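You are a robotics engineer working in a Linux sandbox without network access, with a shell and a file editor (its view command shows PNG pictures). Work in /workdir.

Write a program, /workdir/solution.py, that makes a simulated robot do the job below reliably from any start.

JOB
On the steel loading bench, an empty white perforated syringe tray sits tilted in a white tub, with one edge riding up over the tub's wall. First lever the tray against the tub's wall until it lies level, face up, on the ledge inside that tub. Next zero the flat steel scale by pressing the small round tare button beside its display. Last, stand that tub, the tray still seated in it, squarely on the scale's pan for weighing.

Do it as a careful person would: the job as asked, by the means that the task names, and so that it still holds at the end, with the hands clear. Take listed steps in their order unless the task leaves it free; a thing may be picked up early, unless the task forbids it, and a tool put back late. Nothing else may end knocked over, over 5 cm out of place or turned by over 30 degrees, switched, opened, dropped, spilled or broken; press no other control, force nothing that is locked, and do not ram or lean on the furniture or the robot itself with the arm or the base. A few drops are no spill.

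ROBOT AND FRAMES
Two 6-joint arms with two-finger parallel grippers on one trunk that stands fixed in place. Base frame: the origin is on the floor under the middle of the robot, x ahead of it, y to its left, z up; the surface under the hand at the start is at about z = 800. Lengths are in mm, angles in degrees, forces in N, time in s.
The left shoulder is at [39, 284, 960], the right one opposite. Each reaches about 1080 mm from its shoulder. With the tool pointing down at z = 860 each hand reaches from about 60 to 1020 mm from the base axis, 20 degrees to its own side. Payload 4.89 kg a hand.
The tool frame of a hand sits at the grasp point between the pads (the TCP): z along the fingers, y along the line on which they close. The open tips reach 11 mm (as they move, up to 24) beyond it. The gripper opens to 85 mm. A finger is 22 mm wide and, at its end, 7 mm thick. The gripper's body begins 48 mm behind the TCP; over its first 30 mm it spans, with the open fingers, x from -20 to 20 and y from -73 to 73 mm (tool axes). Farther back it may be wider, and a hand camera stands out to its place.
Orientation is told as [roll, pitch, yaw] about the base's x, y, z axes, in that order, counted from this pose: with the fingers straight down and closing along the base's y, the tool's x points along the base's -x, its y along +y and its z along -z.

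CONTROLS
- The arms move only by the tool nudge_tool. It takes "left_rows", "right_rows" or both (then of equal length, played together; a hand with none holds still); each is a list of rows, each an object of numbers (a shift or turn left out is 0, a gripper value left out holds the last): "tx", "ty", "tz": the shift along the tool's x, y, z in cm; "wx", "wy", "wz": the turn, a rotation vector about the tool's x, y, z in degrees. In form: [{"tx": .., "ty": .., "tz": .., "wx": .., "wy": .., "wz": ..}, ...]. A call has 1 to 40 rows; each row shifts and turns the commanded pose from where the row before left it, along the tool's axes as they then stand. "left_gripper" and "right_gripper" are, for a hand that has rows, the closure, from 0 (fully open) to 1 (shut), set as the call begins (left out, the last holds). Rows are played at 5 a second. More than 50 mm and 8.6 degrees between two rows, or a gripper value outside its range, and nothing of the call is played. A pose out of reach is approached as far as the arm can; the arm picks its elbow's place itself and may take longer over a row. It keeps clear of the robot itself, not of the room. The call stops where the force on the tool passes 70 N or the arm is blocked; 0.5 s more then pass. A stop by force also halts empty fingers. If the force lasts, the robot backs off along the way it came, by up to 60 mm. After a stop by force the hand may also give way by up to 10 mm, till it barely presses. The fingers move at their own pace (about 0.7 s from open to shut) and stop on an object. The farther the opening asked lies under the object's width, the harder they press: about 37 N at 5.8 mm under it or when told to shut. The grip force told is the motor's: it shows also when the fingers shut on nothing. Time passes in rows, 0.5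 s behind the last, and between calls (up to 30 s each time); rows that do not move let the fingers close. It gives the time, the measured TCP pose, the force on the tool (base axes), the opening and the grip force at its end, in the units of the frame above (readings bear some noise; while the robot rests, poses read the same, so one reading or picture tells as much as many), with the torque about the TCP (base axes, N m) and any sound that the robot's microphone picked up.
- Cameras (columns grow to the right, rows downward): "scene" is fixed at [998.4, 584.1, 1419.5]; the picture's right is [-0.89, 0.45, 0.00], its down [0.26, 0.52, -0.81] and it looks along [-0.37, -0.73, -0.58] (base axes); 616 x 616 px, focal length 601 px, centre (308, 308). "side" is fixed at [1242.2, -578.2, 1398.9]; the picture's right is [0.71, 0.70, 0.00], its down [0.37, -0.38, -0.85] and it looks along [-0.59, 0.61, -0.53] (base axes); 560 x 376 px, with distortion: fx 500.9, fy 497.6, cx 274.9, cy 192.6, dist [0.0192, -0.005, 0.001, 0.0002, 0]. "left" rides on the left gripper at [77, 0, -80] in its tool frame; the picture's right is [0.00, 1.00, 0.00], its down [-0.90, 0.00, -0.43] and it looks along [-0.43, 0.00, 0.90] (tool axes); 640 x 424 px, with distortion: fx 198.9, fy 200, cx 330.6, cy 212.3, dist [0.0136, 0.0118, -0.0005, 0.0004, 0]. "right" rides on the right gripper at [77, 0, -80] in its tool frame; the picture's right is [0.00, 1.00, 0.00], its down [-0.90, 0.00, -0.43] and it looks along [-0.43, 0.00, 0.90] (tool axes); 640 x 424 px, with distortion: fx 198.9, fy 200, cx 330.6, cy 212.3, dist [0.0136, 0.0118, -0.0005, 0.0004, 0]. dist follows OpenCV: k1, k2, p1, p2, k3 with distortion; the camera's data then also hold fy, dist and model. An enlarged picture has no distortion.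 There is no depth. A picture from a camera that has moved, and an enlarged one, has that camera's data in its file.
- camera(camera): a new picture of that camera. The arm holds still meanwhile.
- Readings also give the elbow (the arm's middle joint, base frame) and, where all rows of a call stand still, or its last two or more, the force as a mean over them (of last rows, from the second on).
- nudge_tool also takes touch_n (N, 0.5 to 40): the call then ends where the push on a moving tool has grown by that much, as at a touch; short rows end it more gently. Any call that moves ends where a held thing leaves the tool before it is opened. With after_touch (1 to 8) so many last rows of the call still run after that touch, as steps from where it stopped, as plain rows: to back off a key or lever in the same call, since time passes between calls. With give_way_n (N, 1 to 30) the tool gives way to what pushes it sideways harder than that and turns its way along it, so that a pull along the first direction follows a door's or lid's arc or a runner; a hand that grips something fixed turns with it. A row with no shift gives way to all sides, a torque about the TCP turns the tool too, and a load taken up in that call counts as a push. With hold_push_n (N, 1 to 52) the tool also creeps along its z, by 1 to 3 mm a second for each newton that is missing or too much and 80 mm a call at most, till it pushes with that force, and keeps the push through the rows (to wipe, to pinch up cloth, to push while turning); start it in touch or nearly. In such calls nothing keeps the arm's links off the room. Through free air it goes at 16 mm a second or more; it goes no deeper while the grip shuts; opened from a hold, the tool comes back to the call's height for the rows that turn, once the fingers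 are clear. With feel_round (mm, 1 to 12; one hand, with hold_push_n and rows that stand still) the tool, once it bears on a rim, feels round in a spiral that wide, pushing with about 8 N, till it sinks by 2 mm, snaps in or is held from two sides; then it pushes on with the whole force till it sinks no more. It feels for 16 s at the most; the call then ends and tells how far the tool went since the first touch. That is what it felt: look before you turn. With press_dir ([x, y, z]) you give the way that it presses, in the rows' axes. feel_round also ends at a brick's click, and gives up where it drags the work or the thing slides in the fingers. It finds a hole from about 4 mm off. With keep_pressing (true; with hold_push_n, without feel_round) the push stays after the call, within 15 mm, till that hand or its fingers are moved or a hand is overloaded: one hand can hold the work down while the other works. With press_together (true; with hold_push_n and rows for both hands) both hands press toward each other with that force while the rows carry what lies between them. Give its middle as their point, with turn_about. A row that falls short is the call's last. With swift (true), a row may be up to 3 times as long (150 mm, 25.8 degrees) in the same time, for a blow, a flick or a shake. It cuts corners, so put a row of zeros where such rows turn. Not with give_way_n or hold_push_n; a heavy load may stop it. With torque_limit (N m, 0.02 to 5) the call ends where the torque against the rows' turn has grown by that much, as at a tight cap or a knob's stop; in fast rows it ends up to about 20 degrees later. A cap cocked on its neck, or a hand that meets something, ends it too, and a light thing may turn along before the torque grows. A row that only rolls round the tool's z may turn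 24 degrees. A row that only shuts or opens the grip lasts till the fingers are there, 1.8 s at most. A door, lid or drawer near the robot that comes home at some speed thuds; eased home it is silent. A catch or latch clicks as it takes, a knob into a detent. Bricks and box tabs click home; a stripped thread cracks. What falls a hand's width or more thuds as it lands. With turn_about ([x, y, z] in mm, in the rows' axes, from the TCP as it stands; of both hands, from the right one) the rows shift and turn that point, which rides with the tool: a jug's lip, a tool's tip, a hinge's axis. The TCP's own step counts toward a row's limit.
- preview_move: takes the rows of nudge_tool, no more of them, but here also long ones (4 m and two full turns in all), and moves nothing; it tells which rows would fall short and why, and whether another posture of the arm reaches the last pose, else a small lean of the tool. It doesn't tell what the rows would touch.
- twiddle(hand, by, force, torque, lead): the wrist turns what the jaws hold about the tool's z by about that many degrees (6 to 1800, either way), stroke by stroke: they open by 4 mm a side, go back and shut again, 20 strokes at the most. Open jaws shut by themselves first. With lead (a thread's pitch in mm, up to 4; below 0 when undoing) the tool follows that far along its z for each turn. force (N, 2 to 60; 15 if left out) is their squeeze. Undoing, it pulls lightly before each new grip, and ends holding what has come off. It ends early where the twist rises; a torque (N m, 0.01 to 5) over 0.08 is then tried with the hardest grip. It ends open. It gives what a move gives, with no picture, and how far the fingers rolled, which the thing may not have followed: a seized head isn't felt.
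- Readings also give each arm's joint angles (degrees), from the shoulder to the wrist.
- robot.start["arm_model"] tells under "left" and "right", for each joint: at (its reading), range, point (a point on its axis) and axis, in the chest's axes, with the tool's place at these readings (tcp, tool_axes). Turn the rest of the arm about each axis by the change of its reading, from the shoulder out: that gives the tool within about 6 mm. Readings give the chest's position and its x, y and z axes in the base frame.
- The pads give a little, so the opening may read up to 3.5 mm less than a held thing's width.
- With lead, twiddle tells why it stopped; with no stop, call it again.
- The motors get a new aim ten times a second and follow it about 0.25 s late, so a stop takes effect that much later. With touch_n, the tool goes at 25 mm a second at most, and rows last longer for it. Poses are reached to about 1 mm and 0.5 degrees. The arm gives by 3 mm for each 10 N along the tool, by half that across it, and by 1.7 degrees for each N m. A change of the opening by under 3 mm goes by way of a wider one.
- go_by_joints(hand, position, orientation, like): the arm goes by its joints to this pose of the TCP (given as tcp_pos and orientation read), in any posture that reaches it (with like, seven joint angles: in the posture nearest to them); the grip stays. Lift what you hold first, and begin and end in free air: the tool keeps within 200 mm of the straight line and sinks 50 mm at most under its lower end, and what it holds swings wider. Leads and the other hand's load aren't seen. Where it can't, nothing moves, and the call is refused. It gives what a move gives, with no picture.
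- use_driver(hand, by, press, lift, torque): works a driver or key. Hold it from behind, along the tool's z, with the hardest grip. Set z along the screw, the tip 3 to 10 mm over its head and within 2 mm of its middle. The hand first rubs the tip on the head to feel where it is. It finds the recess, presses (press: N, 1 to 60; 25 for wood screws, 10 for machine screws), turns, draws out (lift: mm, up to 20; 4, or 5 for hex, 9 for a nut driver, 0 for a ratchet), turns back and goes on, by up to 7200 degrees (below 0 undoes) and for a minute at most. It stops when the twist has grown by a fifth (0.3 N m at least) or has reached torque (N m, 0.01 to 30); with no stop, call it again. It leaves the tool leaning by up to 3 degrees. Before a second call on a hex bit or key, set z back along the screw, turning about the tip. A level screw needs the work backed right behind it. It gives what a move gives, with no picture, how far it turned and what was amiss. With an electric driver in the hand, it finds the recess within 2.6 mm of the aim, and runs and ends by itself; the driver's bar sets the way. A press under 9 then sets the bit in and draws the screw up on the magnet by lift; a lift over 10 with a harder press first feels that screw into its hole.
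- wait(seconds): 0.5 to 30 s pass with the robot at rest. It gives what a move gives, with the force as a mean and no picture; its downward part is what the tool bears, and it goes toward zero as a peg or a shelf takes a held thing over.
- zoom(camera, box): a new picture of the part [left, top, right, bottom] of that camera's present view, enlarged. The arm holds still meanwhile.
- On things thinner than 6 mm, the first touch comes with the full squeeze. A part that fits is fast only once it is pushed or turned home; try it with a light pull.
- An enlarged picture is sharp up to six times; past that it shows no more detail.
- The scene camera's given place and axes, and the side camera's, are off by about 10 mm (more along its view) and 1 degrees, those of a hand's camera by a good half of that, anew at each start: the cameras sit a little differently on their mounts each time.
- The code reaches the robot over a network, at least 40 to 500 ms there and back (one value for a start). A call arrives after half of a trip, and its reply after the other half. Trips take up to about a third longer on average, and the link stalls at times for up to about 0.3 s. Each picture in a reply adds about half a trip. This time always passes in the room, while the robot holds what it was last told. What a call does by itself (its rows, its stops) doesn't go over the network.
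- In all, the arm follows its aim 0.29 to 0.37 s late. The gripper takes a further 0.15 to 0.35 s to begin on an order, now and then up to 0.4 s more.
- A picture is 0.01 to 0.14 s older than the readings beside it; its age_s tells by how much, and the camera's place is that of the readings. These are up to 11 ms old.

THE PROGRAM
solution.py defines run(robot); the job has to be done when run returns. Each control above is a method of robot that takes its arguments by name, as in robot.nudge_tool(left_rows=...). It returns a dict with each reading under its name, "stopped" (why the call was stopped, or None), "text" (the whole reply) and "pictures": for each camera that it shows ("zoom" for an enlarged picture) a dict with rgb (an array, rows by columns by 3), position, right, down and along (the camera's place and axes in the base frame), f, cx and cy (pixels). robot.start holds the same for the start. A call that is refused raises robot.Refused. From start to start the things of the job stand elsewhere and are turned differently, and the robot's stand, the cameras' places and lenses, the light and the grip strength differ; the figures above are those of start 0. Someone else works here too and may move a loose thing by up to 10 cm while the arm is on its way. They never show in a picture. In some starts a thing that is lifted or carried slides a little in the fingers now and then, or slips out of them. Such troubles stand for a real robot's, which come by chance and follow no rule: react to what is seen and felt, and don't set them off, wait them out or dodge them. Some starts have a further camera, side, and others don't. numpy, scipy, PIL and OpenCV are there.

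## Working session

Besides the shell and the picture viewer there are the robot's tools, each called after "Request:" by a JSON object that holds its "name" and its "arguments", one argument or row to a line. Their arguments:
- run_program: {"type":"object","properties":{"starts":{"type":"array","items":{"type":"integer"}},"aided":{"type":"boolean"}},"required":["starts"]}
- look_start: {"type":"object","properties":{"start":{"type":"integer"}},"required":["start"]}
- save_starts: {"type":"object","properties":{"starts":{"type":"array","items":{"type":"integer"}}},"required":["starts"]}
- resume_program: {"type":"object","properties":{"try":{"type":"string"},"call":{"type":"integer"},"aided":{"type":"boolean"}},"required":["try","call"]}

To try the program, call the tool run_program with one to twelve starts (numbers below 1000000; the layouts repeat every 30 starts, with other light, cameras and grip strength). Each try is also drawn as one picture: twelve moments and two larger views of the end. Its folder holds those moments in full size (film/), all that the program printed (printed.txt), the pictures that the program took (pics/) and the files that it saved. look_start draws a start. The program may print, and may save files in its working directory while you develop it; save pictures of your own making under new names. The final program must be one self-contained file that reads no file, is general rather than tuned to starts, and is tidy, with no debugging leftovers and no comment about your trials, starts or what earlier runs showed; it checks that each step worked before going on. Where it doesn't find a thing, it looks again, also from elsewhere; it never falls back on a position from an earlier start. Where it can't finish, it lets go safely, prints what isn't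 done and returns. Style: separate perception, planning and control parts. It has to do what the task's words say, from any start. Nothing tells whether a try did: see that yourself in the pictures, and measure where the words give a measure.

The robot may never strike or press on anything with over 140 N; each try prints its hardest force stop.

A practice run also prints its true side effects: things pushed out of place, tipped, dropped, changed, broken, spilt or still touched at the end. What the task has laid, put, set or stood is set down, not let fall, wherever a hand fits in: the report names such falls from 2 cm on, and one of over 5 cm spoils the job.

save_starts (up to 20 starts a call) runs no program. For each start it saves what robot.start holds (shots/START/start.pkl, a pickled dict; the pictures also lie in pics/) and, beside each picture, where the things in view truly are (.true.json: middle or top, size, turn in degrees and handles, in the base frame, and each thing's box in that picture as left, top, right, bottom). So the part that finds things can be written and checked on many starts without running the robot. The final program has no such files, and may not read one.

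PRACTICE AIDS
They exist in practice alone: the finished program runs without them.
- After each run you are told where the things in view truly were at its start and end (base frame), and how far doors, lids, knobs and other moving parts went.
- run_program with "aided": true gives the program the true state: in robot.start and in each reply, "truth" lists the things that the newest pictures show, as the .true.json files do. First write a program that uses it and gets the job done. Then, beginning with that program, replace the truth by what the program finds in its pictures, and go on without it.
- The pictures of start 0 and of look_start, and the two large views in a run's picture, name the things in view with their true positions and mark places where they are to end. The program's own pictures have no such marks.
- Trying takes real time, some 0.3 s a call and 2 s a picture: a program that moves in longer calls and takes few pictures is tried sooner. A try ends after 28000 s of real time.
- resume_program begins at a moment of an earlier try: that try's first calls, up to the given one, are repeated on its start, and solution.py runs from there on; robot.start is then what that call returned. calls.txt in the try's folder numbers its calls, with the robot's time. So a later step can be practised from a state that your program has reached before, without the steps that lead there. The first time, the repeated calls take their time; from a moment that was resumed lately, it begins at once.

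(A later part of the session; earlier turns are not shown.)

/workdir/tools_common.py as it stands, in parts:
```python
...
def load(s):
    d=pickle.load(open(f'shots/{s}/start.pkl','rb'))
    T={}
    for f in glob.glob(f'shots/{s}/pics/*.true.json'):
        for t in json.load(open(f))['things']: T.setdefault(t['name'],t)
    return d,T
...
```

```bash
cd /workdir && python3 summ2.py 029; sed -n '/plan_carry/,$p' runs/029_start54527/log.txt | cut -c1-330 | head -90; cat tools_common.py; cat mont.py
```

```text
54527 lever click press carry | tilt 0 least holes [86, 87, 87] OK
  > plan_carry  = ([498.9 -286.9 799.2 y-21.5 t0.1], {left:[0.0 115.3 100.4 y180.0 t166.0], right:[0.0 -115.3 100.9 y180.0 t152.0]})
45 nudge 88.8 {'right_rows': 8} | [419.5, -558.1, 1129.4] [0.1, 0.1, 0.0] F[0.1, -0.3, 0.1] T[0.04, 0.01, 0.01] g85.3/0.0  
46 nudge 93.6 {'left_rows': 20, 'right_rows': 20, 'left_gripper': 0.62, 'right_gripper': 0.62} | [533.3, -175.3, 953.2] [0.0, -14.1, -21.5] F[0.8, 0.1, 0.6] T[-0.02, 0.01, 0.01] g31.8/0.1 | [438.1, -386.9, 949.0] [0.2, -28.2, -21.4] F[-1.2, -0.4, 0.8] T[0.03, -0.01, 0.01] g33.0/0.1  
47 zoom left [0, 0, 421, 327] 
  > sight_tray left = S(left,135,[498.4 -287.9 884.4 y158.4 t0.0])
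  > tray_has_moved  = False
48 nudge 97.0 {'left_rows': 10, 'right_rows': 10, 'touch_n': 5.0} | [541.5, -178.5, 914.0] [0.0, -14.1, -21.5] F[0.3, -0.1, 0.9] T[-0.01, 0.02, 0.03] g31.8/0.2 | [456.1, -394.9, 913.4] [0.2, -28.1, -21.3] F[-0.5, -0.2, -0.3] T[0.0, 0.05, 0.0] g33.0/0.0  
49 nudge 99.3 {'left_rows': 5, 'right_rows': 5, 'left_gripper': 0.8, 'right_gripper': 0.8} | [541.4, -178.5, 913.9] [0.0, -14.1, -21.5] F[0.3, -0.2, 0.6] T[-0.05, -0.02, 0.01] g16.6/0.2 | [455.9, -394.7, 913.6] [0.2, -28.1, -21.3] F[0.0, 0.1, 0.0] T[0.0, 0.02, -0.01] g16.9/0.0  
50 nudge 101.7 {'left_rows': 8, 'right_rows': 8, 'touch_n': 5.0} | [542.4, -179.2, 899.1] [0.0, -14.1, -21.5] F[-0.4, -0.2, 0.1] T[-0.01, 0.0, 0.0] g16.6/0.2 | [456.6, -393.9, 898.9] [0.2, -28.2, -21.3] F[0.4, -0.1, -0.5] T[-0.03, 0.01, -0.02] g16.9/0.0  
   TRUE tray [499.0, -286.0, 875.0] -22.0 0
51 nudge 104.0 {'left_rows': 5, 'right_rows': 5, 'left_gripper': 1.0, 'right_gripper': 1.0} | [541.8, -179.9, 899.2] [-0.5, -14.0, -21.5] F[-1.3, -3.3, 0.6] T[-0.17, 0.37, 0.03] g12.0/38.8 | [456.8, -393.4, 899.0] [0.6, -28.1, -21.6] F[1.2, 2.4, -0.4] T[0.01, -0.41, -0.03] g12.0/39.5  
   TRUE tray [498.0, -286.0, 876.0] -22.0 0
   TRUE  tub [501.0, -287.0, 849.0] -22.0 0
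52 preview_move   every row is in reach
53 nudge 106.0 {'left_rows': 5, 'right_rows': 5} | [540.9, -180.0, 944.5] [-0.7, -14.0, -21.6] F[-2.7, -2.3, -0.7] T[-0.29, 0.14, -0.11] g12.0/37.8 | [455.3, -393.0, 944.6] [0.6, -28.0, -21.7] F[2.4, 2.8, -1.9] T[0.16, -0.07, -0.12] g12.0/39.3  
   TRUE tray [497.0, -286.0, 921.0] -22.0 0
   TRUE  tub [500.0, -287.0, 894.0] -22.0 0
54 zoom left [0, 0, 513, 379] 
  > sight_tray left = S(left,88,[497.0 -287.6 930.2 y-21.7 t0.2])
  > allow_for_slide  = False
55 preview_move   every row is in reach
56 nudge 109.8 {'left_rows': 11, 'right_rows': 11} | [575.4, -74.5, 944.3] [-0.7, -14.3, -16.2] F[-1.2, -2.1, -1.3] T[-0.29, -0.04, -0.01] g11.6/38.7 | [510.7, -294.9, 944.3] [0.6, -28.1, -16.4] F[1.5, 3.9, -1.7] T[0.35, 0.06, -0.2] g12.0/39.4  
   TRUE tray [542.0, -185.0, 921.0] -16.0 0
   TRUE  tub [545.0, -185.0, 894.0] -16.0 0
57 zoom left [0, 0, 499, 378] 
  > sight_tray left = S(left,88,[542.3 -185.8 929.7 y163.8 t0.3])
  > allow_for_slide  = False
58 preview_move   every row is in reach
59 nudge 113.8 {'left_rows': 11, 'right_rows': 11} | [611.1, 30.3, 944.9] [-0.6, -14.1, -11.0] F[-1.2, 1.2, -1.6] T[-0.15, 0.53, -0.21] g11.8/38.5 | [565.5, -194.6, 944.0] [0.5, -27.9, -11.2] F[2.3, -1.0, -0.4] T[0.23, -0.53, -0.22] g12.0/38.9  
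   TRUE tray [587.0, -82.0, 921.0] -11.0 0
   TRUE  tub [590.0, -82.0, 894.0] -11.0 0
60 zoom left [0, 0, 495, 379] 
  > sight_tray left = S(left,89,[587.5 -83.6 929.9 y168.7 t0.2])
  > allow_for_slide  = False
61 preview_move   every row is in reach
   TRUE tray [588.0, -83.0, 921.0] -11.0 0
   TRUE  tub [590.0, -83.0, 894.0] -11.0 0
62 nudge 117.6 {'left_rows': 11, 'right_rows': 11} | [644.6, 133.6, 944.6] [-0.6, -14.1, -5.2] F[-0.6, -1.6, -1.1] T[-0.38, 0.19, -0.03] g11.8/39.2 | [622.7, -94.9, 944.5] [0.5, -27.8, -5.4] F[-0.5, 1.4, -2.2] T[0.31, -0.16, 0.12] g12.0/39.2  
   TRUE tray [633.0, 19.0, 921.0] -5.0 0
   TRUE  tub [635.0, 19.0, 894.0] -5.0 0
63 zoom left [0, 0, 525, 380] 
  > sight_tray left = S(left,88,[632.8 17.7 930.1 y174.7 t0.1])
  > allow_for_slide  = False
64 preview_move   every row is in reach
65 nudge 121.4 {'left_rows': 11, 'right_rows': 11} | [679.1, 235.8, 945.1] [-0.4, -14.0, 0.2] F[-0.8, -2.1, -0.6] T[-0.4, -0.1, -0.16] g11.8/38.7 | [678.3, 6.0, 944.5] [0.4, -27.7, 0.0] F[1.2, 1.9, -2.6] T[0.21, 0.05, -0.07] g12.0/39.0  
   TRUE tray [678.0, 121.0, 921.0] 0.0 0
   TRUE  tub [680.0, 121.0, 894.0] 0.0 0
66 zoom left [0, 0, 525, 380] 
  > sight_tray left = S(left,87,[678.1 119.5 930.3 y180.0 t0.1])
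  > allow_for_slide  = False
67 zoom scene [340, 277, 516, 430] 
  > spot_scales  = ([937.7 111.0 817.2 y-6.0 t0.0])
  > glance_at_scale (scene, side) = [938.3 122.3 817.2 y0.1 t0.0]
  > scale_has_moved  = False
68 preview_move   every row is in reach
69 nudge 126.4 {'left_rows': 12, 'right_rows': 12} | [810.6, 236.0, 944.6] [-0.1, -13.9, -0.1] F[-3.3, -0.8, -1.6] T[-0.49, 0.22, -0.55] g11.8/38.6 | [807.7, 6.4, 943.7] [0.5, -28.1, -0.4] F[3.9, 0.6, -2.4] T[0.29, -0.23, -0.21] g12.0/38.3  
   TRUE tray [808.0, 121.0, 921.0] 0.0 0
   TRUE  tub [811.0, 121.0, 894.0] -1.0 0
70 zoom left [0, 0, 531, 381] 
   TRUE tray [808.0, 121.0, 921.0] -1.0 0
  > sight_tray left = S(left,87,[808.5 119.8 929.8 y179.5 t0.2])
  > allow_for_slide  = False
71 preview_move   every row is in reach
72 nudge 130.5 {'left_rows': 12, 'right_rows': 12} | [939.1, 236.7, 944.2] [-0.3, -13.9, 0.2] F[-0.7, -0.7, 0.4] T[-0.59, -0.04, -0.38] g11.8/39.3 | [937.1, 7.2, 945.2] [0.1, -28.1, 0.0] F[3.2, -0.3, -2.3] T[0.15, 0.08, -0.06] g12.0/39.2  
   TRUE tray [937.0, 122.0, 921.0] 0.0 0
   TRUE  tub [940.0, 122.0, 894.0] 0.0 0
73 zoom left [0, 0, 528, 381] 
  > sight_tray left = S(left,86,[937.5 120.4 930.5 y-0.2 t0.4])
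  > allow_for_slide  = False
74 nudge 133.3 {'left_rows': 7, 'right_rows': 7, 'touch_n': 4.0} | [939.6, 236.9, 924.1] [-0.2, -13.9, 0.2] F[-2.4, 1.4, -0.1] T[-0.49, 0.17, -0.45] g11.8/39.0 | [937.4, 7.3, 925.1] [0.4, -28.1, -0.2] F[2.9, -1.6, -2.2] T[0.25, -0.15, -0.14] g11.6/38.8  
   TRUE tray [938.0, 122.0, 901.0] 0.0 0
   TRUE  tub [940.0, 122.0, 874.0] 0.0 0
75 nudge 136.8 {'left_rows': 40, 'right_rows': 40, 'touch_n': 4.0} | [940.1, 236.2, 917.5] [0.0, -13.8, 0.0] F[-0.6, 0.2, -0.5] T[-0.41, -0.27, -0.31] g11.8/38.7 | [937.1, 6.7, 916.8] [0.8, -28.1, -0.5] F[0.7, -0.6, 0.6] T[0.18, 0.22, -0.02] g11.6/38.7 STOP row 14 (left hand): touch 
   TRUE tray [938.0, 121.0, 894.0] 0.0 0
   TRUE  tub [940.0, 122.0, 867.0] 0.0 0
76 nudge 139.1 {'left_rows': 5, 'right_rows': 5, 'left_gripper': 0.8, 'right_gripper': 0.8} | [940.3, 237.0, 916.9] [0.0, -14.1, 0.3] F[0.0, 1.2, 0.9] T[-0.02, 0.03, -0.01] g17.2/0.0 | [936.0, 6.6, 916.8] [-0.4, -27.9, 0.5] F[0.1, -0.9, -0.4] T[0.01, 0.0, 0.0] g17.2/0.0  
   TRUE tray [938.0, 122.0, 893.0] 0.0 0
   TRUE  tub [941.0, 122.0, 866.0] 0.0 0
77 nudge 140.8 {'left_rows': 4, 'right_rows': 4} | [940.0, 236.3, 930.6] [0.0, -14.0, 0.3] F[0.5, 0.0, -1.2] T[-0.02, 0.02, 0.0] g17.2/0.1 | [936.5, 7.2, 931.5] [-0.4, -27.9, 0.6] F[0.1, 0.3, -0.2] T[0.01, 0.01, -0.01] g17.2/0.1  
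78 nudge 143.1 {'left_rows': 5, 'right_rows': 5, 'left_gripper': 0.62, 'right_gripper': 0.62} | [940.0, 236.3, 930.6] [0.0, -14.1, 0.3] F[-1.2, 0.0, 0.2] T[0.0, 0.01, -0.04] g32.3/0.1 | [936.5, 7.2, 931.6] [-0.4, -27.9, 0.6] F[-0.6, -0.4, 0.0] T[-0.01, -0.02, 0.03] g32.1/0.1  
79 nudge 144.7 {'left_rows': 4, 'right_rows': 4} | [929.2, 236.9, 969.6] [0.0, -14.1, 0.3] F[-0.2, 0.1, -0.1] T[-0.02, 0.02, -0.01] g32.3/0.1 | [918.2, 6.5, 967.0] [-0.4, -27.9, 0.5] F[0.3, -0.3, 1.1] T[-0.02, 0.04, 0.02] g32.1/0.1  
  > carry_once  = None
80 nudge 146.2 {'left_rows': 3, 'right_rows': 3} | [930.8, 237.8, 1019.1] [0.0, -14.0, 0.3] F[-0.4, 0.0, -0.2] T[-0.01, 0.0, -0.02] g32.3/0.0 | [918.0, 6.4, 1020.5] [-0.4, -27.9, 0.6] F[-0.6, 0.0, 0.1] T[-0.04, -0.03, -0.02] g32.1/0.0  
81 nudge 150.8 {'left_rows': 19, 'right_rows': 19} | [421.8, 560.6, 1127.0] [-0.2, -0.1, -0.1] F[-0.1, -0.1, 0.4] T[-0.01, 0.01, 0.03] g32.3/0.0 | [419.4, -557.1, 1129.1] [-0.1, 0.0, 0.3] F[0.4, -0.3, -0.6] T[0.01, 0.07, -0.05] g32.1/0.0  
82 nudge 154.9 {'left_rows': 16, 'left_gripper': 0.0} | [764.2, 59.8, 1036.0] [-0.2, -13.6, -27.2] F[-0.2, -0.2, -0.8] T[-0.01, 0.02, -0.01] g85.1/0.1  
83 zoom left [217, 0, 497, 240] 
  > spot_scales  = ([937.3 121.5 817.2 y0.0 t0.0], [662.1 57.3 817.2 y-154.0 t0.0])
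  > glance_at_scale (left) = [938.3 120.6 817.2 y-0.0 t0.0]
84 nudge 157.8 {'left_rows': 6, 'left_gripper': 0.0} | [884.9, 142.1, 1088.7] [-0.1, -23.5, -18.7] F[0.2, -0.5, 0.0] T[0.0, 0.03, -0.01] g85.1/0.0  
85 zoom left [125, 0, 504, 248] 
import pickle, json, glob, os, numpy as np, cv2
def load(s):
    d=pickle.load(open(f'shots/{s}/start.pkl','rb'))
    T={}
    for f in glob.glob(f'shots/{s}/pics/*.true.json'):
        for t in json.load(open(f))['things']: T.setdefault(t['name'],t)
    return d,T
def picfile(run,n):
    calls=[int(l.split()[0]) for l in open(f'runs/{run}/calls.txt') if l.split()[3] in('camera','zoom')]
    fs=sorted(f for f in glob.glob(f'runs/{run}/pics/*.png') if '/000_' not in f)
    return fs[len(fs)-len(calls)+calls.index(n)]
def pic(run,n):
    f=picfile(run,n)
    p=json.load(open(f[:-4]+'.json')); p['rgb']=cv2.imread(f)[:,:,::-1].copy(); return p
import sys,cv2,numpy as np
out=sys.argv[1]; cols=int(sys.argv[2]); w=int(sys.argv[3]); fs=sys.argv[4:]
ims=[cv2.imread(f) for f in fs]
h=max(int(i.shape[0]*w/max(i.shape[1],i.shape[0])) for i in ims)
T=[]
for i,f in zip(ims,fs):
    s=min(w/i.shape[1],h/i.shape[0]); j=cv2.resize(i,None,fx=s,fy=s,interpolation=cv2.INTER_AREA)[:h,:w]
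    t=np.zeros((h,w,3),np.uint8); t[:j.shape[0],:j.shape[1]]=j; cv2.putText(t,f.replace('runs/','').replace('pics/','')[-34:-4],(4,14),0,.45,(0,255,255),1); T.append(t)
while len(T)%cols: T.append(np.zeros_like(T[0]))
cv2.imwrite(out,np.vstack([np.hstack(T[i:i+cols]) for i in range(0,len(T),cols)]))
```

```bash
cd /workdir && P=runs/028_start54527/pics; python3 mont.py tmp/m028.png 4 400 $P/068_zoom.png $P/072_zoom.png $P/075_zoom.png $P/079_zoom.png $P/082_zoom.png $P/083_zoom.png $P/087_zoom.png $P/090_zoom.png $P/103_zoom.png $P/105_zoom.png $P/109_zoom.png $P/117_zoom.png $P/120_zoom.png $P/124_zoom.png $P/126_zoom.png $P/129_zoom.png
```

```text
(no output)
```

View /workdir/tmp/m028.png

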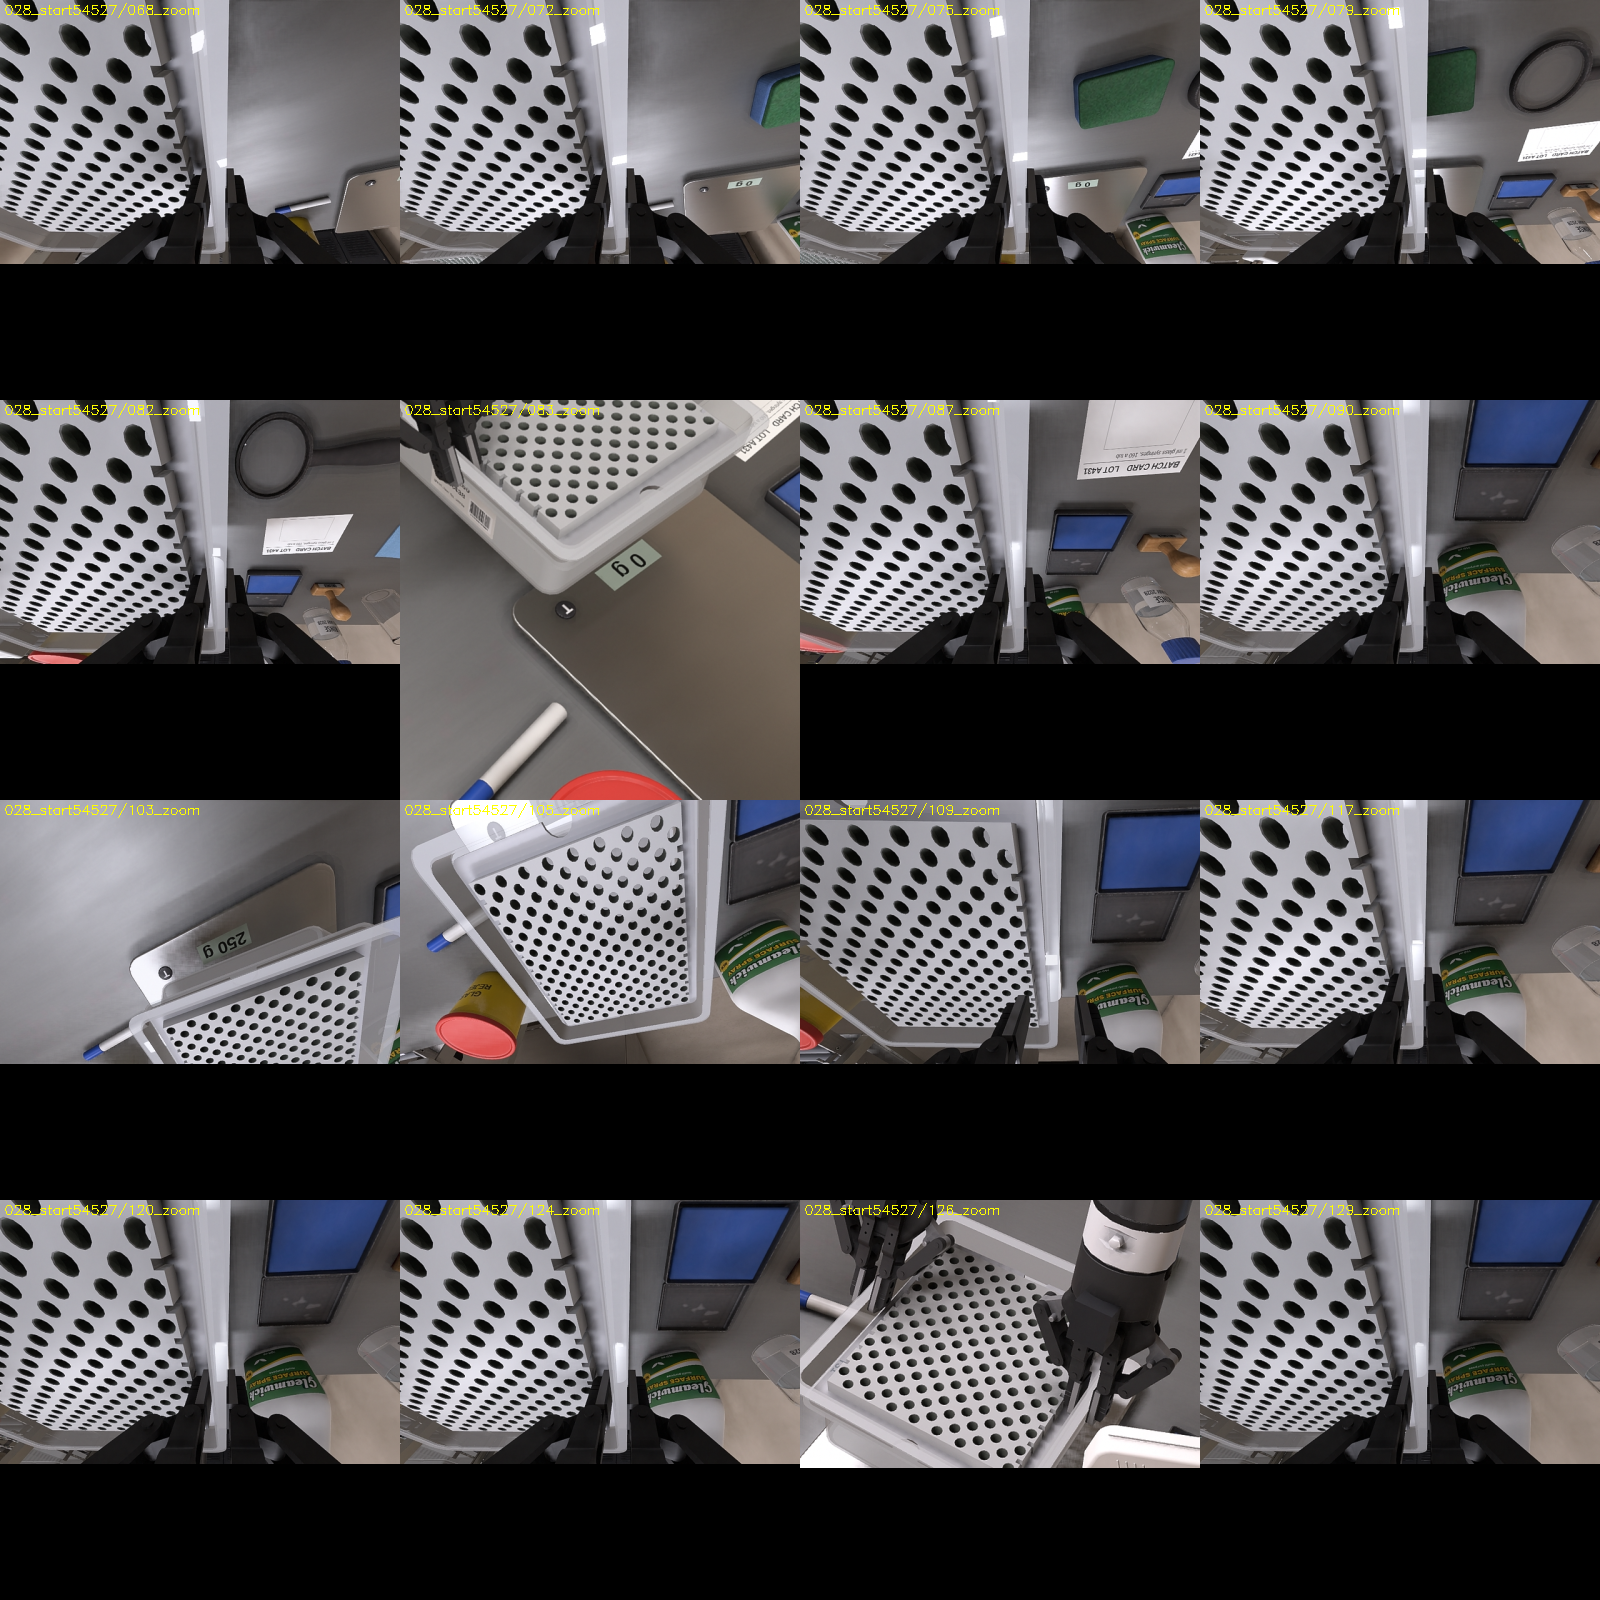

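```bash
cd /workdir && cat > x_peek.py <<'E'
def run(robot):
    r = robot.start
    print(r['clock'], r['stopped'], r.get('heard'))
    for h in ('left','right'):
        print(h, r[h+'_tcp_pos'], r[h+'_orientation'], r[h+'_wrist_force'], r[h+'_torque'], r[h+'_finger_gap'], r[h+'_grip_force'])
    r = robot.camera(camera='scene')
    for t in r['truth']:
        if t['name'] in ('empty syringe tray','empty syringe tub'): print(t['name'], t.get('centre'), t.get('yaw'), t.get('tilt'))
E
cp x_peek.py solution.py
```

```text
(no output)
```

Request:
{"name": "resume_program", "arguments": {
  "try": "028_start54527",
  "call": 75,
  "aided": true
}}

```text
start 54527: the program ran to its end; ended at 137 s after 1 calls; force stops 0; side effects: tub empty is still touched; picture: runs/030_start54527/film.png
truly, at the start (base frame, mm): empty syringe tray middle [418.0, -254.0, 900.0], turned -22.0 degrees; seat of tub A438 top [501.0, -287.0, 866.0], turned -22.0 degrees; tare button middle [794.0, 43.0, 819.0], slid to -0.0 (shut 0.0, open 2.0); empty syringe tub middle [501.0, -287.0, 848.0], turned -22.0 degrees; kitchen scale pan top [938.0, 121.0, 818.0], turned -90.0 degrees; sponge middle [610.0, 151.0, 816.0]; magnifying glass middle [615.0, 346.0, 809.0], turned -85.0 degrees; tip cap middle [627.0, -633.0, 808.0], turned -87.0 degrees; sound sample syringe middle [661.0, -632.0, 809.0], turned -87.0 degrees; tip cap middle [627.0, -661.0, 808.0], turned -92.0 degrees; sound sample syringe middle [661.0, -662.0, 809.0], turned -92.0 degrees; glass syringe middle [843.0, -584.0, 854.0], turned -90.0 degrees; steel sample dish middle [660.0, -680.0, 811.0], turned -90.0 degrees; glass syringe middle [843.0, -604.0, 854.0], turned -90.0 degrees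; tip cap middle [627.0, -698.0, 808.0], turned -88.0 degrees; glass syringe middle [855.0, -594.0, 854.0], turned -90.0 degrees
truly, at the end (base frame, mm): empty syringe tray middle [938.0, 123.0, 894.0], turned -1.0 degrees; seat of tub A438 top [940.0, 123.0, 884.0], turned -1.0 degrees; tare button middle [794.0, 43.0, 819.0], slid to -0.0 (shut 0.0, open 2.0); empty syringe tub middle [940.0, 123.0, 867.0], turned -1.0 degrees; kitchen scale pan top [938.0, 121.0, 818.0], turned -90.0 degrees; spray bottle middle [1030.0, 321.0, 935.0], turned -70.0 degrees; reject pot lid middle [990.0, -120.0, 916.0], turned -90.0 degrees; reject pot middle [990.0, -120.0, 859.0], turned -90.0 degrees; bench scale middle [920.0, 121.0, 809.0], turned -90.0 degrees; felt marker middle [865.0, -84.0, 808.0], turned 8.0 degrees; ink pad middle [885.0, 341.0, 808.0], turned -90.0 degrees; spray bottle trigger middle [1018.0, 356.0, 1025.0], turned to -0.0 degrees (shut 0.0, open 20.0); marker cap middle [872.0, -137.0, 808.0], turned 8.0 degrees; rubber stamp middle [870.0, 471.0, 839.0], turned -90.0 degrees; batch card middle [730.0, 371.0, 800.0], turned -86.0 degrees; rinse bottle middle [1000.0, 501.0, 868.0], turned -90.0 degrees
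truly, parts that move: tare button slides from 0 (shut) to 2 (open) mm: -0 at the start, -0 to 1.6 on the way, -0 at the end; spray bottle trigger turns from 0 (shut) to 20 (open) degrees: -0 at the start, -0 to -0 on the way, -0 at the end
136.5 stopped in row 15 (left hand): the force on the tool changed by as much as was asked; the commanded pose now lies on the row's line, as far along as the tool got None
left [939.5, 238.0, 916.7] [-0.2, -13.8, -0.1] [-2.5, 0.3, 0.7] [-0.38, -0.11, -0.38] 11.8 38.7
right [937.3, 8.2, 917.9] [0.6, -28.1, -0.4] [2.9, -2.0, -1.4] [0.34, 0.18, -0.32] 12.2 38.8
empty syringe tray [938.0, 123.0, 894.0] -1.0 0
empty syringe tub [940.0, 123.0, 867.0] -1.0 0
```

Request:
{"name": "resume_program", "arguments": {
  "try": "028_start54527",
  "call": 77,
  "aided": true
}}

```text
start 54527: the program ran to its end; ended at 141 s after 1 calls; force stops 0; side effects: tray bench is still touched; picture: runs/031_start54527/film.png
truly, at the start (base frame, mm): empty syringe tray middle [418.0, -254.0, 900.0], turned -22.0 degrees; seat of tub A438 top [501.0, -287.0, 866.0], turned -22.0 degrees; tare button middle [794.0, 43.0, 819.0], slid to -0.0 (shut 0.0, open 2.0); empty syringe tub middle [501.0, -287.0, 848.0], turned -22.0 degrees; kitchen scale pan top [938.0, 121.0, 818.0], turned -90.0 degrees; sponge middle [610.0, 151.0, 816.0]; magnifying glass middle [615.0, 346.0, 809.0], turned -85.0 degrees; tip cap middle [627.0, -633.0, 808.0], turned -87.0 degrees; sound sample syringe middle [661.0, -632.0, 809.0], turned -87.0 degrees; tip cap middle [627.0, -661.0, 808.0], turned -92.0 degrees; sound sample syringe middle [661.0, -662.0, 809.0], turned -92.0 degrees; glass syringe middle [843.0, -584.0, 854.0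], turned -90.0 degrees; steel sample dish middle [660.0, -680.0, 811.0], turned -90.0 degrees; glass syringe middle [843.0, -604.0, 854.0], turned -90.0 degrees; tip cap middle [627.0, -698.0, 808.0], turned -88.0 degrees; glass syringe middle [855.0, -594.0, 854.0], turned -90.0 degrees
truly, at the end (base frame, mm): empty syringe tray middle [938.0, 123.0, 907.0], turned -1.0 degrees; seat of tub A438 top [940.0, 123.0, 884.0], turned -1.0 degrees; tare button middle [794.0, 43.0, 819.0], slid to -0.0 (shut 0.0, open 2.0); empty syringe tub middle [940.0, 123.0, 866.0], turned -1.0 degrees; spray bottle middle [1030.0, 321.0, 935.0], turned -70.0 degrees; reject pot lid middle [990.0, -120.0, 916.0], turned -90.0 degrees; reject pot middle [990.0, -120.0, 859.0], turned -90.0 degrees; felt marker middle [865.0, -84.0, 808.0], turned 8.0 degrees; bench scale middle [920.0, 121.0, 809.0], turned -90.0 degrees; spray bottle trigger middle [1018.0, 356.0, 1025.0], turned to -0.0 degrees (shut 0.0, open 20.0); ink pad middle [885.0, 341.0, 808.0], turned -90.0 degrees; marker cap middle [872.0, -137.0, 808.0], turned 8.0 degrees; rubber stamp middle [870.0, 471.0, 839.0], turned -90.0 degrees; batch card middle [730.0, 371.0, 800.0], turned -86.0 degrees; rinse bottle middle [1000.0, 501.0, 868.0], turned -90.0 degrees; magnifying glass middle [615.0, 346.0, 809.0], turned -85.0 degrees
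truly, parts that move: tare button slides from 0 (shut) to 2 (open) mm: -0 at the start, -0 to -0 on the way, -0 at the end; spray bottle trigger turns from 0 (shut) to 20 (open) degrees: -0 at the start, -0 to -0 on the way, -0 at the end
140.5 None None
left [940.0, 237.8, 929.9] [-0.1, -13.8, 0.3] [0.6, 1.2, 0.5] [0.02, 0.02, 0.0] 16.6 0.0
right [936.0, 7.8, 931.8] [-0.3, -28.2, 0.5] [-0.1, -2.9, -0.9] [-0.06, 0.01, -0.01] 17.0 0.0
empty syringe tray [938.0, 123.0, 907.0] -1.0 0
empty syringe tub [940.0, 123.0, 866.0] -1.0 0
```

Request:
{"name": "resume_program", "arguments": {
  "try": "028_start54527",
  "call": 79,
  "aided": true
}}

```text
start 54527: the program ran to its end; ended at 145 s after 1 calls; force stops 0; side effects: tub empty is still touched; tray bench is still touched; picture: runs/032_start54527/film.png
truly, at the start (base frame, mm): empty syringe tray middle [418.0, -254.0, 900.0], turned -22.0 degrees; seat of tub A438 top [501.0, -287.0, 866.0], turned -22.0 degrees; tare button middle [794.0, 43.0, 819.0], slid to -0.0 (shut 0.0, open 2.0); empty syringe tub middle [501.0, -287.0, 848.0], turned -22.0 degrees; kitchen scale pan top [938.0, 121.0, 818.0], turned -90.0 degrees; sponge middle [610.0, 151.0, 816.0]; magnifying glass middle [615.0, 346.0, 809.0], turned -85.0 degrees; tip cap middle [627.0, -633.0, 808.0], turned -87.0 degrees; sound sample syringe middle [661.0, -632.0, 809.0], turned -87.0 degrees; tip cap middle [627.0, -661.0, 808.0], turned -92.0 degrees; sound sample syringe middle [661.0, -662.0, 809.0], turned -92.0 degrees; glass syringe middle [843.0, -584.0, 854.0], turned -90.0 degrees; steel sample dish middle [660.0, -680.0, 811.0], turned -90.0 degrees; glass syringe middle [843.0, -604.0, 854.0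], turned -90.0 degrees; tip cap middle [627.0, -698.0, 808.0], turned -88.0 degrees; glass syringe middle [855.0, -594.0, 854.0], turned -90.0 degrees
truly, at the end (base frame, mm): empty syringe tray middle [923.0, 121.0, 944.0], turned -3.0 degrees; seat of tub A438 top [926.0, 122.0, 920.0], turned -3.0 degrees; tare button middle [794.0, 43.0, 819.0], slid to -0.0 (shut 0.0, open 2.0); empty syringe tub middle [926.0, 122.0, 903.0], turned -3.0 degrees; spray bottle middle [1030.0, 321.0, 935.0], turned -70.0 degrees; reject pot lid middle [990.0, -120.0, 916.0], turned -90.0 degrees; spray bottle trigger middle [1018.0, 356.0, 1025.0], turned to -0.0 degrees (shut 0.0, open 20.0); felt marker middle [865.0, -84.0, 808.0], turned 8.0 degrees; reject pot middle [990.0, -120.0, 859.0], turned -90.0 degrees; bench scale middle [920.0, 121.0, 809.0], turned -90.0 degrees; ink pad middle [885.0, 341.0, 808.0], turned -90.0 degrees; marker cap middle [872.0, -137.0, 808.0], turned 8.0 degrees; rubber stamp middle [870.0, 471.0, 839.0], turned -90.0 degrees; batch card middle [730.0, 371.0, 800.0], turned -86.0 degrees; rinse bottle middle [1000.0, 501.0, 868.0], turned -90.0 degrees; magnifying glass middle [615.0, 346.0, 809.0], turned -85.0 degrees
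truly, parts that move: tare button slides from 0 (shut) to 2 (open) mm: -0 at the start, -0 to -0 on the way, -0 at the end; spray bottle trigger turns from 0 (shut) to 20 (open) degrees: -0 at the start, -0 to -0 on the way, -0 at the end
144.4 None None
left [929.0, 238.9, 967.6] [0.1, -13.7, 0.2] [0.4, 3.6, -0.1] [0.06, 0.0, -0.05] 31.8 0.0
right [918.1, 6.1, 967.6] [-0.4, -28.2, 0.4] [0.0, -5.3, -1.4] [-0.08, 0.02, -0.03] 32.6 0.0
empty syringe tray [924.0, 121.0, 944.0] -3.0 0
empty syringe tub [926.0, 122.0, 903.0] -3.0 1
```

```bash
cd /workdir && cat > t_rel.py <<'E'
import glob,re,numpy as np,ast
rows=[]
for f in sorted(glob.glob('runs/*/log.txt')):
    L=open(f).read().split('\n')
    calls=[(i,l) for i,l in enumerate(L) if re.match(r'\d+ nudge',l)]
    for k,(i,l) in enumerate(calls):
        if "'left_gripper': 0.8, 'right_gripper': 0.8" in l and k+3<len(calls) and "0.62" in calls[k+2][1]:
            def parse(l):
                o=[]
                for p in l.split('|')[1:3]:
                    v=[ast.literal_eval(x) for x in re.findall(r'\[[^\]]*\]',p)[:4]]
                    o.append((np.array(v[0]),np.array(v[1]),np.array(v[2]),float(re.search(r'g([\d.-]+)/',p).group(1))))
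                return o
            a,b=parse(l); c,d=parse(calls[k+1][1])
            tr=[x.strip() for x in L[calls[k+1][0]:calls[k+3][0]+3] if 'TRUE tray' in x]
            rows.append((f[5:-8],round(a[0][1]-b[0][1],1),a[3],b[3],round(a[2][1]-b[2][1],1),round(c[2][1]-d[2][1],1),a[1][1],b[1][1],tr))
A=np.array([r[1:6] for r in rows]); print(len(A),A.mean(0),A.std(0))
for r in rows:
    if r[-1] or r[4]>2.5: print(r)
E
python3 t_rel.py | cut -c1-260; python3 - <<'E'
from tools_common import *
d,T=load(0)
for k in T:
    if 'empty' in k or 'seat' in k: print(T[k])
E
```

```text
78 [2.26005128e+02 1.71307692e+01 1.70730769e+01 5.71794872e-01
 5.51282051e-02] [24.67244855  0.29927592  0.35397851  1.43677858  0.7852237 ]
('014_start5', np.float64(230.1), 16.7, 16.7, np.float64(5.7), np.float64(0.0), np.float64(-13.7), np.float64(-20.8), ['TRUE tray [938.0, 70.0, 893.0] 0.0 0'])
('016_start19', np.float64(229.5), 17.0, 17.1, np.float64(2.9), np.float64(-0.8), np.float64(-14.1), np.float64(-27.8), [])
('021_start10', np.float64(231.5), 17.1, 16.8, np.float64(-0.6), np.float64(0.7), np.float64(-14.0), np.float64(-20.9), ['TRUE tray [588.0, 221.0, 902.0] -2.0 4'])
('021_start14', np.float64(229.5), 17.4, 17.1, np.float64(-2.0), np.float64(0.4), np.float64(-20.6), np.float64(-21.1), ['TRUE tray [891.0, 166.0, 893.0] 0.0 0'])
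('022_start5', np.float64(227.7), 16.7, 17.1, np.float64(3.3), np.float64(0.5), np.float64(-14.0), np.float64(-21.0), ['TRUE tray [940.0, 68.0, 893.0] 0.0 0'])
('025_start1024', np.float64(230.1), 16.7, 16.6, np.float64(4.7), np.float64(4.1), np.float64(-13.8), np.float64(-35.1), ['TRUE tray [936.0, 173.0, 908.0] 0.0 0', 'TRUE tray [936.0, 173.0, 893.0] 0.0 0'])
('025_start1025', np.float64(228.6), 17.2, 16.9, np.float64(5.3), np.float64(0.9), np.float64(-12.9), np.float64(-20.1), ['TRUE tray [938.0, 73.0, 893.0] 0.0 0'])
('025_start1028', np.float64(227.4), 16.9, 16.8, np.float64(5.2), np.float64(1.1), np.float64(-14.5), np.float64(-14.1), [])
('025_start700016', np.float64(230.5), 17.3, 17.4, np.float64(1.6), np.float64(0.4), np.float64(-13.9), np.float64(-27.8), ['TRUE tray [937.0, 139.0, 893.0] 0.0 0'])
('026_start1000', np.float64(229.1), 17.4, 17.2, np.float64(0.7), np.float64(-0.1), np.float64(-14.1), np.float64(-21.3), ['TRUE tray [836.0, 221.0, 893.0] 0.0 0'])
{'name': 'empty syringe tray', 'centre': [691.0, -113.0, 900.0], 'size': [240.0, 212.0, 19.0], 'yaw': -116.0, 'tilt': 12, 'foot_top_z': [866.0, 933.0], 'box': [162, 165, 321, 268]}
{'name': 'seat of tub A438', 'top': [653.0, -193.0, 866.0], 'size': [246.0, 218.0], 'yaw': -116.0}
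{'name': 'empty syringe tub', 'centre': [653.0, -193.0, 848.0], 'size': [270.0, 242.0, 97.0], 'yaw': -116.0, 'tilt': 0, 'foot_top_z': [800.0, 897.0], 'box': [99, 179, 281, 318]}
```

```bash
cd /workdir && cat x_fault.py; cat geo2.py | head -40; ls runs/032_start54527/pics runs/032_start54527/film
```

```text
# (hands that lose hold, x of the tub in the scale's frame from which on it happens)
_FAULTS={12:(HANDS,-350),10:(HANDS,-262),13:(HANDS,-150),14:(['left'],-999),15:(['right'],-20),11:(HANDS,-20),16:(['right'],-262)}
_run2=run
def run(robot):
    who,x=_FAULTS[_layout(robot)]; state={'done':False}
    move=Carrier.move; init=Job.__init__
    def jinit(self,r): init(self,r); state['job']=self
    Job.__init__=jinit
    def bad(self,goal):
        ok=move(self,goal)
        if ok and not state['done'] and between(state['job'].scale,goal)[0,3]>x:
            state['done']=True; _L('FAULT',who)
            self.hands.set_opening(who,22.0)
            if len(who)==2: self.hands.set_opening(who,0.0)
            return self.holds()
        return ok
    Carrier.move=bad
    _run2(robot)
from geo1 import *
o=pickle.load(open('runs/004_start1/out.pkl','rb'))
V=[z['pictures']['zoom'] for r,r2,z in o]
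p=np.load('tmp/p1.npy')
def proj(v,X,e):
    R=np.array([v['right'],v['down'],v['along']])
    d=((X-v['position'])@R.T-e[:3])@Rot.from_rotvec(np.radians(e[3:6])).as_matrix()
    return d[...,:2]/d[...,2:]*v['f']+[v['cx']-.5,v['cy']-.5]
def prof(v,R,c,a,b,e=p[8:],thr=4):
    a=np.array(a,float);b=np.array(b,float);n=int(np.linalg.norm(b-a)*10)+1
    P=np.linspace(a,b,n); uv=proj(v,P@R.T+c,e).astype(np.float32)
    g=cv2.cvtColor(v['rgb'],cv2.COLOR_RGB2GRAY).astype(np.float32)
    s=cv2.remap(g,uv[None,:,0],uv[None,:,1],cv2.INTER_CUBIC)[0]
    from scipy.ndimage import gaussian_filter1d as gf
    d=gf(s,4,order=1)*10; ax=np.argmax(abs(b-a))
    return [(round(float(P[i,ax]),1),int(d[i])) for i in range(1,n-1) if abs(d[i])>thr and abs(d[i])>=abs(d[i-1]) and abs(d[i])>abs(d[i+1])]
Rt=Rot.from_euler('xyz',p[3:6],degrees=True).as_matrix()
for k in (1,2,3):
  for z in (0,-15,-16): print('tray x',k,z,prof(V[k],Rt,p[:3],(-135,46,z),(-95,46,z)))
for k in (1,2,3):
  for z in (-15,): print('notch x',k,z,prof(V[k],Rt,p[:3],(-135,0,z),(-95,0,z)),prof(V[k],Rt,p[:3],(-118,-120,z),(-118,120,z)))
for k in (3,4):
    print('tray y',k,prof(V[k],Rt,p[:3],(-102,-115,0),(-102,-85,0)))
Rb=Rot.from_euler('z',-2,degrees=True).as_matrix(); c=np.array([598,-249,800.])
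for k in (1,2,4):
  for z in (97,66,3): print('tub x',k,z,prof(V[k],Rb,c,(90,-60 if k!=2 else 60,z),(145,-60 if k!=2 else 60,z)))
for k in (0,1,2,4):
  for z in (97,66,3): print('tub y',k,z,prof(V[k],Rb,c,(60,-130,z),(60,-80,z)),prof(V[k],Rb,c,(60,80,z),(60,130,z)))
c=np.array([896,120,818.]);I=np.eye(3)
for k in (6,7):
    print('scale y',prof(V[k],I,c,(-154,-130,0),(-154,130,0),e=np.zeros(6),thr=8))
    print('scale x',prof(V[k],I,c,(-190,24,0),(-120,24,0),e=np.zeros(6),thr=8))
    print('btn y',prof(V[k],I,c,(-144,-100,3),(-144,-60,3),e=np.zeros(6),thr=8))
    print('btn x',prof(V[k],I,c,(-165,-78,3),(-125,-78,3),e=np.zeros(6),thr=8))
runs/032_start54527/film:
00_133s.png
01_133s.png
02_140s.png
03_140s.png
04_140s.png
05_140s.png
06_145s.png
07_145s.png
08_145s.png
09_145s.png
10_145s.png
11_145s.png

runs/032_start54527/pics:
101_scene.json
101_scene.png
```

```bash
cd /workdir && cat > t_take.py <<'E'
import glob,re,numpy as np,ast,sys
rows=[]
def parse(l):
    o=[]
    for p in l.split('|')[1:3]:
        v=[ast.literal_eval(x) for x in re.findall(r'\[[^\]]*\]',p)[:4]]
        o.append((np.array(v[0]),np.array(v[1]),np.array(v[2]),float(re.search(r'g([\d.-]+)/',p).group(1))))
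    return o
for f in sorted(glob.glob('runs/%s*/log.txt'%(sys.argv[1] if len(sys.argv)>1 else ''))):
    L=open(f).read().split('\n')
    calls=[(i,l) for i,l in enumerate(L) if re.match(r'\d+ nudge',l)]
    for k,(i,l) in enumerate(calls):
        if "'left_gripper': 1.0, 'right_gripper': 1.0" in l and 'touch_n' in calls[k-1][1] and l.count('|')==2:
            a,b=parse(calls[k-1][1]); p,q=parse(calls[k-2][1])
            u=a[0]-b[0]; s=np.linalg.norm(u); u/=s
            rows.append((f[5:-8],round(float(s),1),round(float((a[2]-b[2])@u),1),round(float(a[2][2]+b[2][2]),1),round(float(p[0][2]-a[0][2]),1),'STOP' in calls[k-1][1]))
A=np.array([r[1:6] for r in rows],float); print(len(A),A.mean(0).round(2),A.std(0).round(2))
for r in rows:
    if r[-1] or r[2]>2.5 or r[3]>2.5: print(r)
E
python3 t_take.py; grep -n "" runs/025_start1019/log.txt | sed -n '/plan_carry/,+22p' | cut -c1-330 | head -30
```

```text
78 [2.3109e+02 3.5000e-01 5.7000e-01 1.3910e+01 2.3000e-01] [2.33 0.96 1.1  1.7  0.42]
('014_start6', 230.3, 3.3, 2.5, 13.8, False)
('016_start1', 228.8, -0.4, 1.6, 12.7, True)
('016_start15', 227.7, -0.0, 0.5, 9.3, True)
('018_start23', 230.0, 0.1, 2.4, 10.7, True)
('018_start25', 228.4, 0.5, 0.6, 8.6, True)
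('020_start12', 232.8, -0.8, 2.4, 12.9, True)
('021_start10', 231.3, -0.7, 0.9, 10.9, True)
('021_start10', 230.3, 0.1, 0.1, 9.1, True)
('021_start12', 232.3, 0.1, 2.1, 13.6, True)
('021_start12', 230.9, 0.1, 1.3, 13.7, True)
('021_start13', 228.3, 0.0, 2.2, 10.2, True)
('021_start13', 226.3, 1.1, 1.5, 10.8, True)
('021_start14', 229.8, 0.9, 1.5, 13.3, True)
('021_start14', 228.4, 0.3, -0.5, 14.0, True)
('021_start15', 225.6, 0.5, 0.7, 8.3, True)
('021_start15', 226.6, 0.7, -0.3, 10.8, True)
('021_start16', 229.9, 2.5, 3.0, 13.5, False)
('021_start16', 229.6, 3.3, 2.9, 14.2, False)
('022_start4', 228.4, 1.0, 1.3, 12.1, True)
('022_start4', 229.4, -0.6, 0.3, 13.9, True)
('022_start6', 228.6, 0.1, 3.2, 10.5, True)
('025_start1016', 228.0, 2.5, 3.3, 14.8, False)
75:  > plan_carry  = ([506.3 -210.8 799.0 y75.0 t0.1], {left:[0.0 115.3 98.5 y180.0 t180.0], right:[0.0 -115.3 100.4 y180.0 t166.0]})
76:42 nudge 86.7 {'right_rows': 10} | [420.9, -559.5, 1129.4] [-0.1, -0.4, 0.0] F[-1.0, 0.0, 0.8] T[0.02, -0.02, -0.01] g85.1/0.0  
77:43 nudge 91.5 {'left_rows': 19, 'right_rows': 19, 'left_gripper': 0.62, 'right_gripper': 0.62} | [396.8, -180.0, 950.6] [0.1, 0.3, 74.9] F[-0.3, 0.4, 0.2] T[0.05, 0.02, 0.0] g32.2/0.0 | [614.4, -247.4, 955.4] [-0.1, -13.9, 75.0] F[0.4, -0.6, -0.4] T[-0.02, 0.02, 0.03] g32.0/0.1  
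78:44 zoom left [0, 0, 423, 366] 
79:  > sight_tray left = S(left,139,[507.3 -210.5 883.8 y-105.0 t0.2])
80:  > tray_has_moved  = False
81:45 nudge 95.1 {'left_rows': 11, 'right_rows': 11, 'touch_n': 5.0} | [395.0, -180.7, 911.5] [0.1, 0.3, 74.9] F[1.1, 0.9, -0.8] T[0.0, 0.01, 0.01] g32.2/0.1 | [618.9, -240.4, 915.6] [-0.1, -13.9, 74.9] F[-0.1, -0.2, 0.4] T[-0.03, 0.0, 0.0] g32.0/0.2  
82:46 nudge 97.3 {'left_rows': 5, 'right_rows': 5, 'left_gripper': 0.8, 'right_gripper': 0.8} | [395.1, -180.7, 911.5] [0.1, 0.3, 74.9] F[-0.5, 0.6, 0.2] T[0.01, -0.05, 0.02] g17.3/0.2 | [618.9, -240.4, 915.6] [-0.1, -13.9, 74.9] F[0.2, 0.2, 0.8] T[0.01, 0.0, -0.01] g16.7/0.1  
83:47 nudge 99.8 {'left_rows': 8, 'right_rows': 8, 'touch_n': 5.0} | [395.1, -181.9, 896.8] [0.1, 0.3, 74.9] F[-0.5, -0.3, 0.8] T[0.0, -0.01, 0.0] g17.3/0.1 | [618.6, -240.2, 900.1] [-0.1, -13.9, 74.9] F[0.1, 0.3, -0.2] T[-0.03, 0.01, -0.02] g16.7/0.2  
84:   TRUE tray [507.0, -211.0, 875.0] 75.0 0
85:48 nudge 102.3 {'left_rows': 5, 'right_rows': 5, 'left_gripper': 1.0, 'right_gripper': 1.0} | [395.7, -182.2, 897.0] [-0.3, 0.3, 74.9] F[2.5, -0.1, -0.2] T[-0.06, -0.22, 0.0] g11.8/31.1 | [618.1, -240.1, 900.2] [0.2, -14.0, 74.9] F[-2.5, 0.6, 0.7] T[0.02, 0.18, 0.05] g12.0/30.9  
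86:   TRUE tray [508.0, -212.0, 875.0] 75.0 0
87:   TRUE  tub [508.0, -209.0, 848.0] 75.0 0
88:49 preview_move   every row is in reach
89:50 nudge 104.4 {'left_rows': 5, 'right_rows': 5} | [395.2, -181.9, 944.1] [-0.3, -0.1, 74.9] F[-0.2, 0.6, -0.2] T[-0.02, 0.05, 0.04] g0.1/23.6 | [618.1, -240.5, 946.3] [-0.1, -13.9, 74.9] F[-0.3, 0.1, -0.1] T[0.04, -0.01, -0.02] g0.0/24.2  
90:   TRUE tray [506.0, -208.0, 875.0] 75.0 0
91:   TRUE  tub [506.0, -207.0, 848.0] 75.0 0
92:51 nudge 106.7 {'left_rows': 5, 'right_rows': 5, 'left_gripper': 0.8, 'right_gripper': 0.8} | [395.2, -181.9, 944.2] [-0.3, -0.1, 74.9] F[-0.2, 0.0, -0.1] T[-0.01, -0.01, 0.01] g16.7/0.1 | [618.0, -240.5, 946.2] [-0.1, -13.9, 74.9] F[0.5, 0.3, -0.7] T[0.03, 0.0, 0.02] g17.1/0.0  
93:52 nudge 108.4 {'left_rows': 4, 'right_rows': 4} | [395.3, -182.0, 958.5] [-0.3, -0.1, 74.9] F[0.1, -0.3, -0.3] T[-0.01, 0.0, 0.02] g16.7/0.1 | [618.9, -239.9, 960.8] [-0.1, -13.9, 74.9] F[0.2, -0.3, -0.8] T[0.01, 0.01, -0.01] g17.1/0.2  
94:53 nudge 110.7 {'left_rows': 5, 'right_rows': 5, 'left_gripper': 0.62, 'right_gripper': 0.62} | [395.3, -182.0, 958.5] [-0.3, -0.1, 74.9] F[-0.2, -0.1, -0.4] T[0.01, -0.02, 0.03] g31.8/0.0 | [618.8, -239.9, 960.8] [-0.1, -13.9, 74.9] F[-0.2, 0.2, -0.1] T[0.0, -0.03, 0.0] g32.0/0.1  
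95:54 nudge 112.3 {'left_rows': 4, 'right_rows': 4} | [394.2, -182.1, 997.2] [-0.2, -0.1, 74.9] F[1.2, -0.6, 0.7] T[0.01, 0.02, 0.02] g31.8/0.1 | [616.4, -250.0, 999.6] [-0.1, -14.0, 74.9] F[-0.5, -0.1, 0.7] T[0.05, 0.0, 0.02] g32.0/0.1  
96:  > carry_once  = None
97:55 nudge 113.4 {'left_rows': 1, 'right_rows': 1} | [393.4, -182.5, 1020.0] [-0.3, -0.1, 74.9] F[0.0, 0.0, 0.1] T[-0.03, 0.0, 0.0] g31.8/0.1 | [615.9, -250.9, 1020.2] [-0.1, -13.9, 74.9] F[0.9, 0.3, 0.5] T[0.0, -0.02, 0.04] g32.0/0.0  
108:  > plan_carry  = ([506.2 -208.2 799.0 y75.5 t0.2], {left:[0.0 115.3 98.5 y180.0 t180.0], right:[0.0 -115.3 100.4 y180.0 t166.0]})
109:62 nudge 133.1 {'right_rows': 10} | [419.4, -557.5, 1131.4] [0.0, -0.5, 0.0] F[-0.5, -0.5, -0.3] T[-0.01, -0.01, 0.0] g85.6/0.2  
110:63 nudge 137.8 {'left_rows': 19, 'right_rows': 19, 'left_gripper': 0.62, 'right_gripper': 0.62} | [395.9, -178.9, 951.3] [-0.1, 0.1, 75.4] F[0.3, -0.8, -0.2] T[0.04, -0.01, -0.03] g31.6/0.1 | [617.3, -245.6, 953.4] [-0.2, -13.9, 75.7] F[0.2, -0.7, -0.4] T[0.02, 0.04, 0.05] g31.8/0.1  
111:64 zoom left [0, 0, 422, 365] 
112:  > sight_tray left = S(left,140,[507.2 -207.6 883.9 y-104.5 t0.2])
113:  > tray_has_moved  = False
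114:65 nudge 141.3 {'left_rows': 10, 'right_rows': 10, 'touch_n': 5.0} | [395.6, -180.0, 912.5] [-0.1, 0.1, 75.4] F[-0.7, 0.4, 0.9] T[-0.01, 0.03, -0.02] g31.6/0.1 | [618.6, -235.9, 914.7] [-0.2, -13.9, 75.6] F[0.6, -1.1, 0.2] T[0.01, -0.01, 0.0] g31.8/0.1  
```

```bash
cd /workdir && python3 - <<'E'
import cv2
im=cv2.imread('runs/028_start54527/pics/090_zoom.png'); print(im.shape)
h,w=im.shape[:2]
cv2.imwrite('tmp/grip_crop.png',cv2.resize(im[int(.4*h):int(.95*h),int(.35*w):int(.7*w)],None,fx=3.5,fy=3.5,interpolation=cv2.INTER_CUBIC))
E
python3 mont.py tmp/m2.png 2 800 tmp/grip_crop.png runs/028_start54527/pics/126_zoom.png
```

```text
(422, 640, 3)
```

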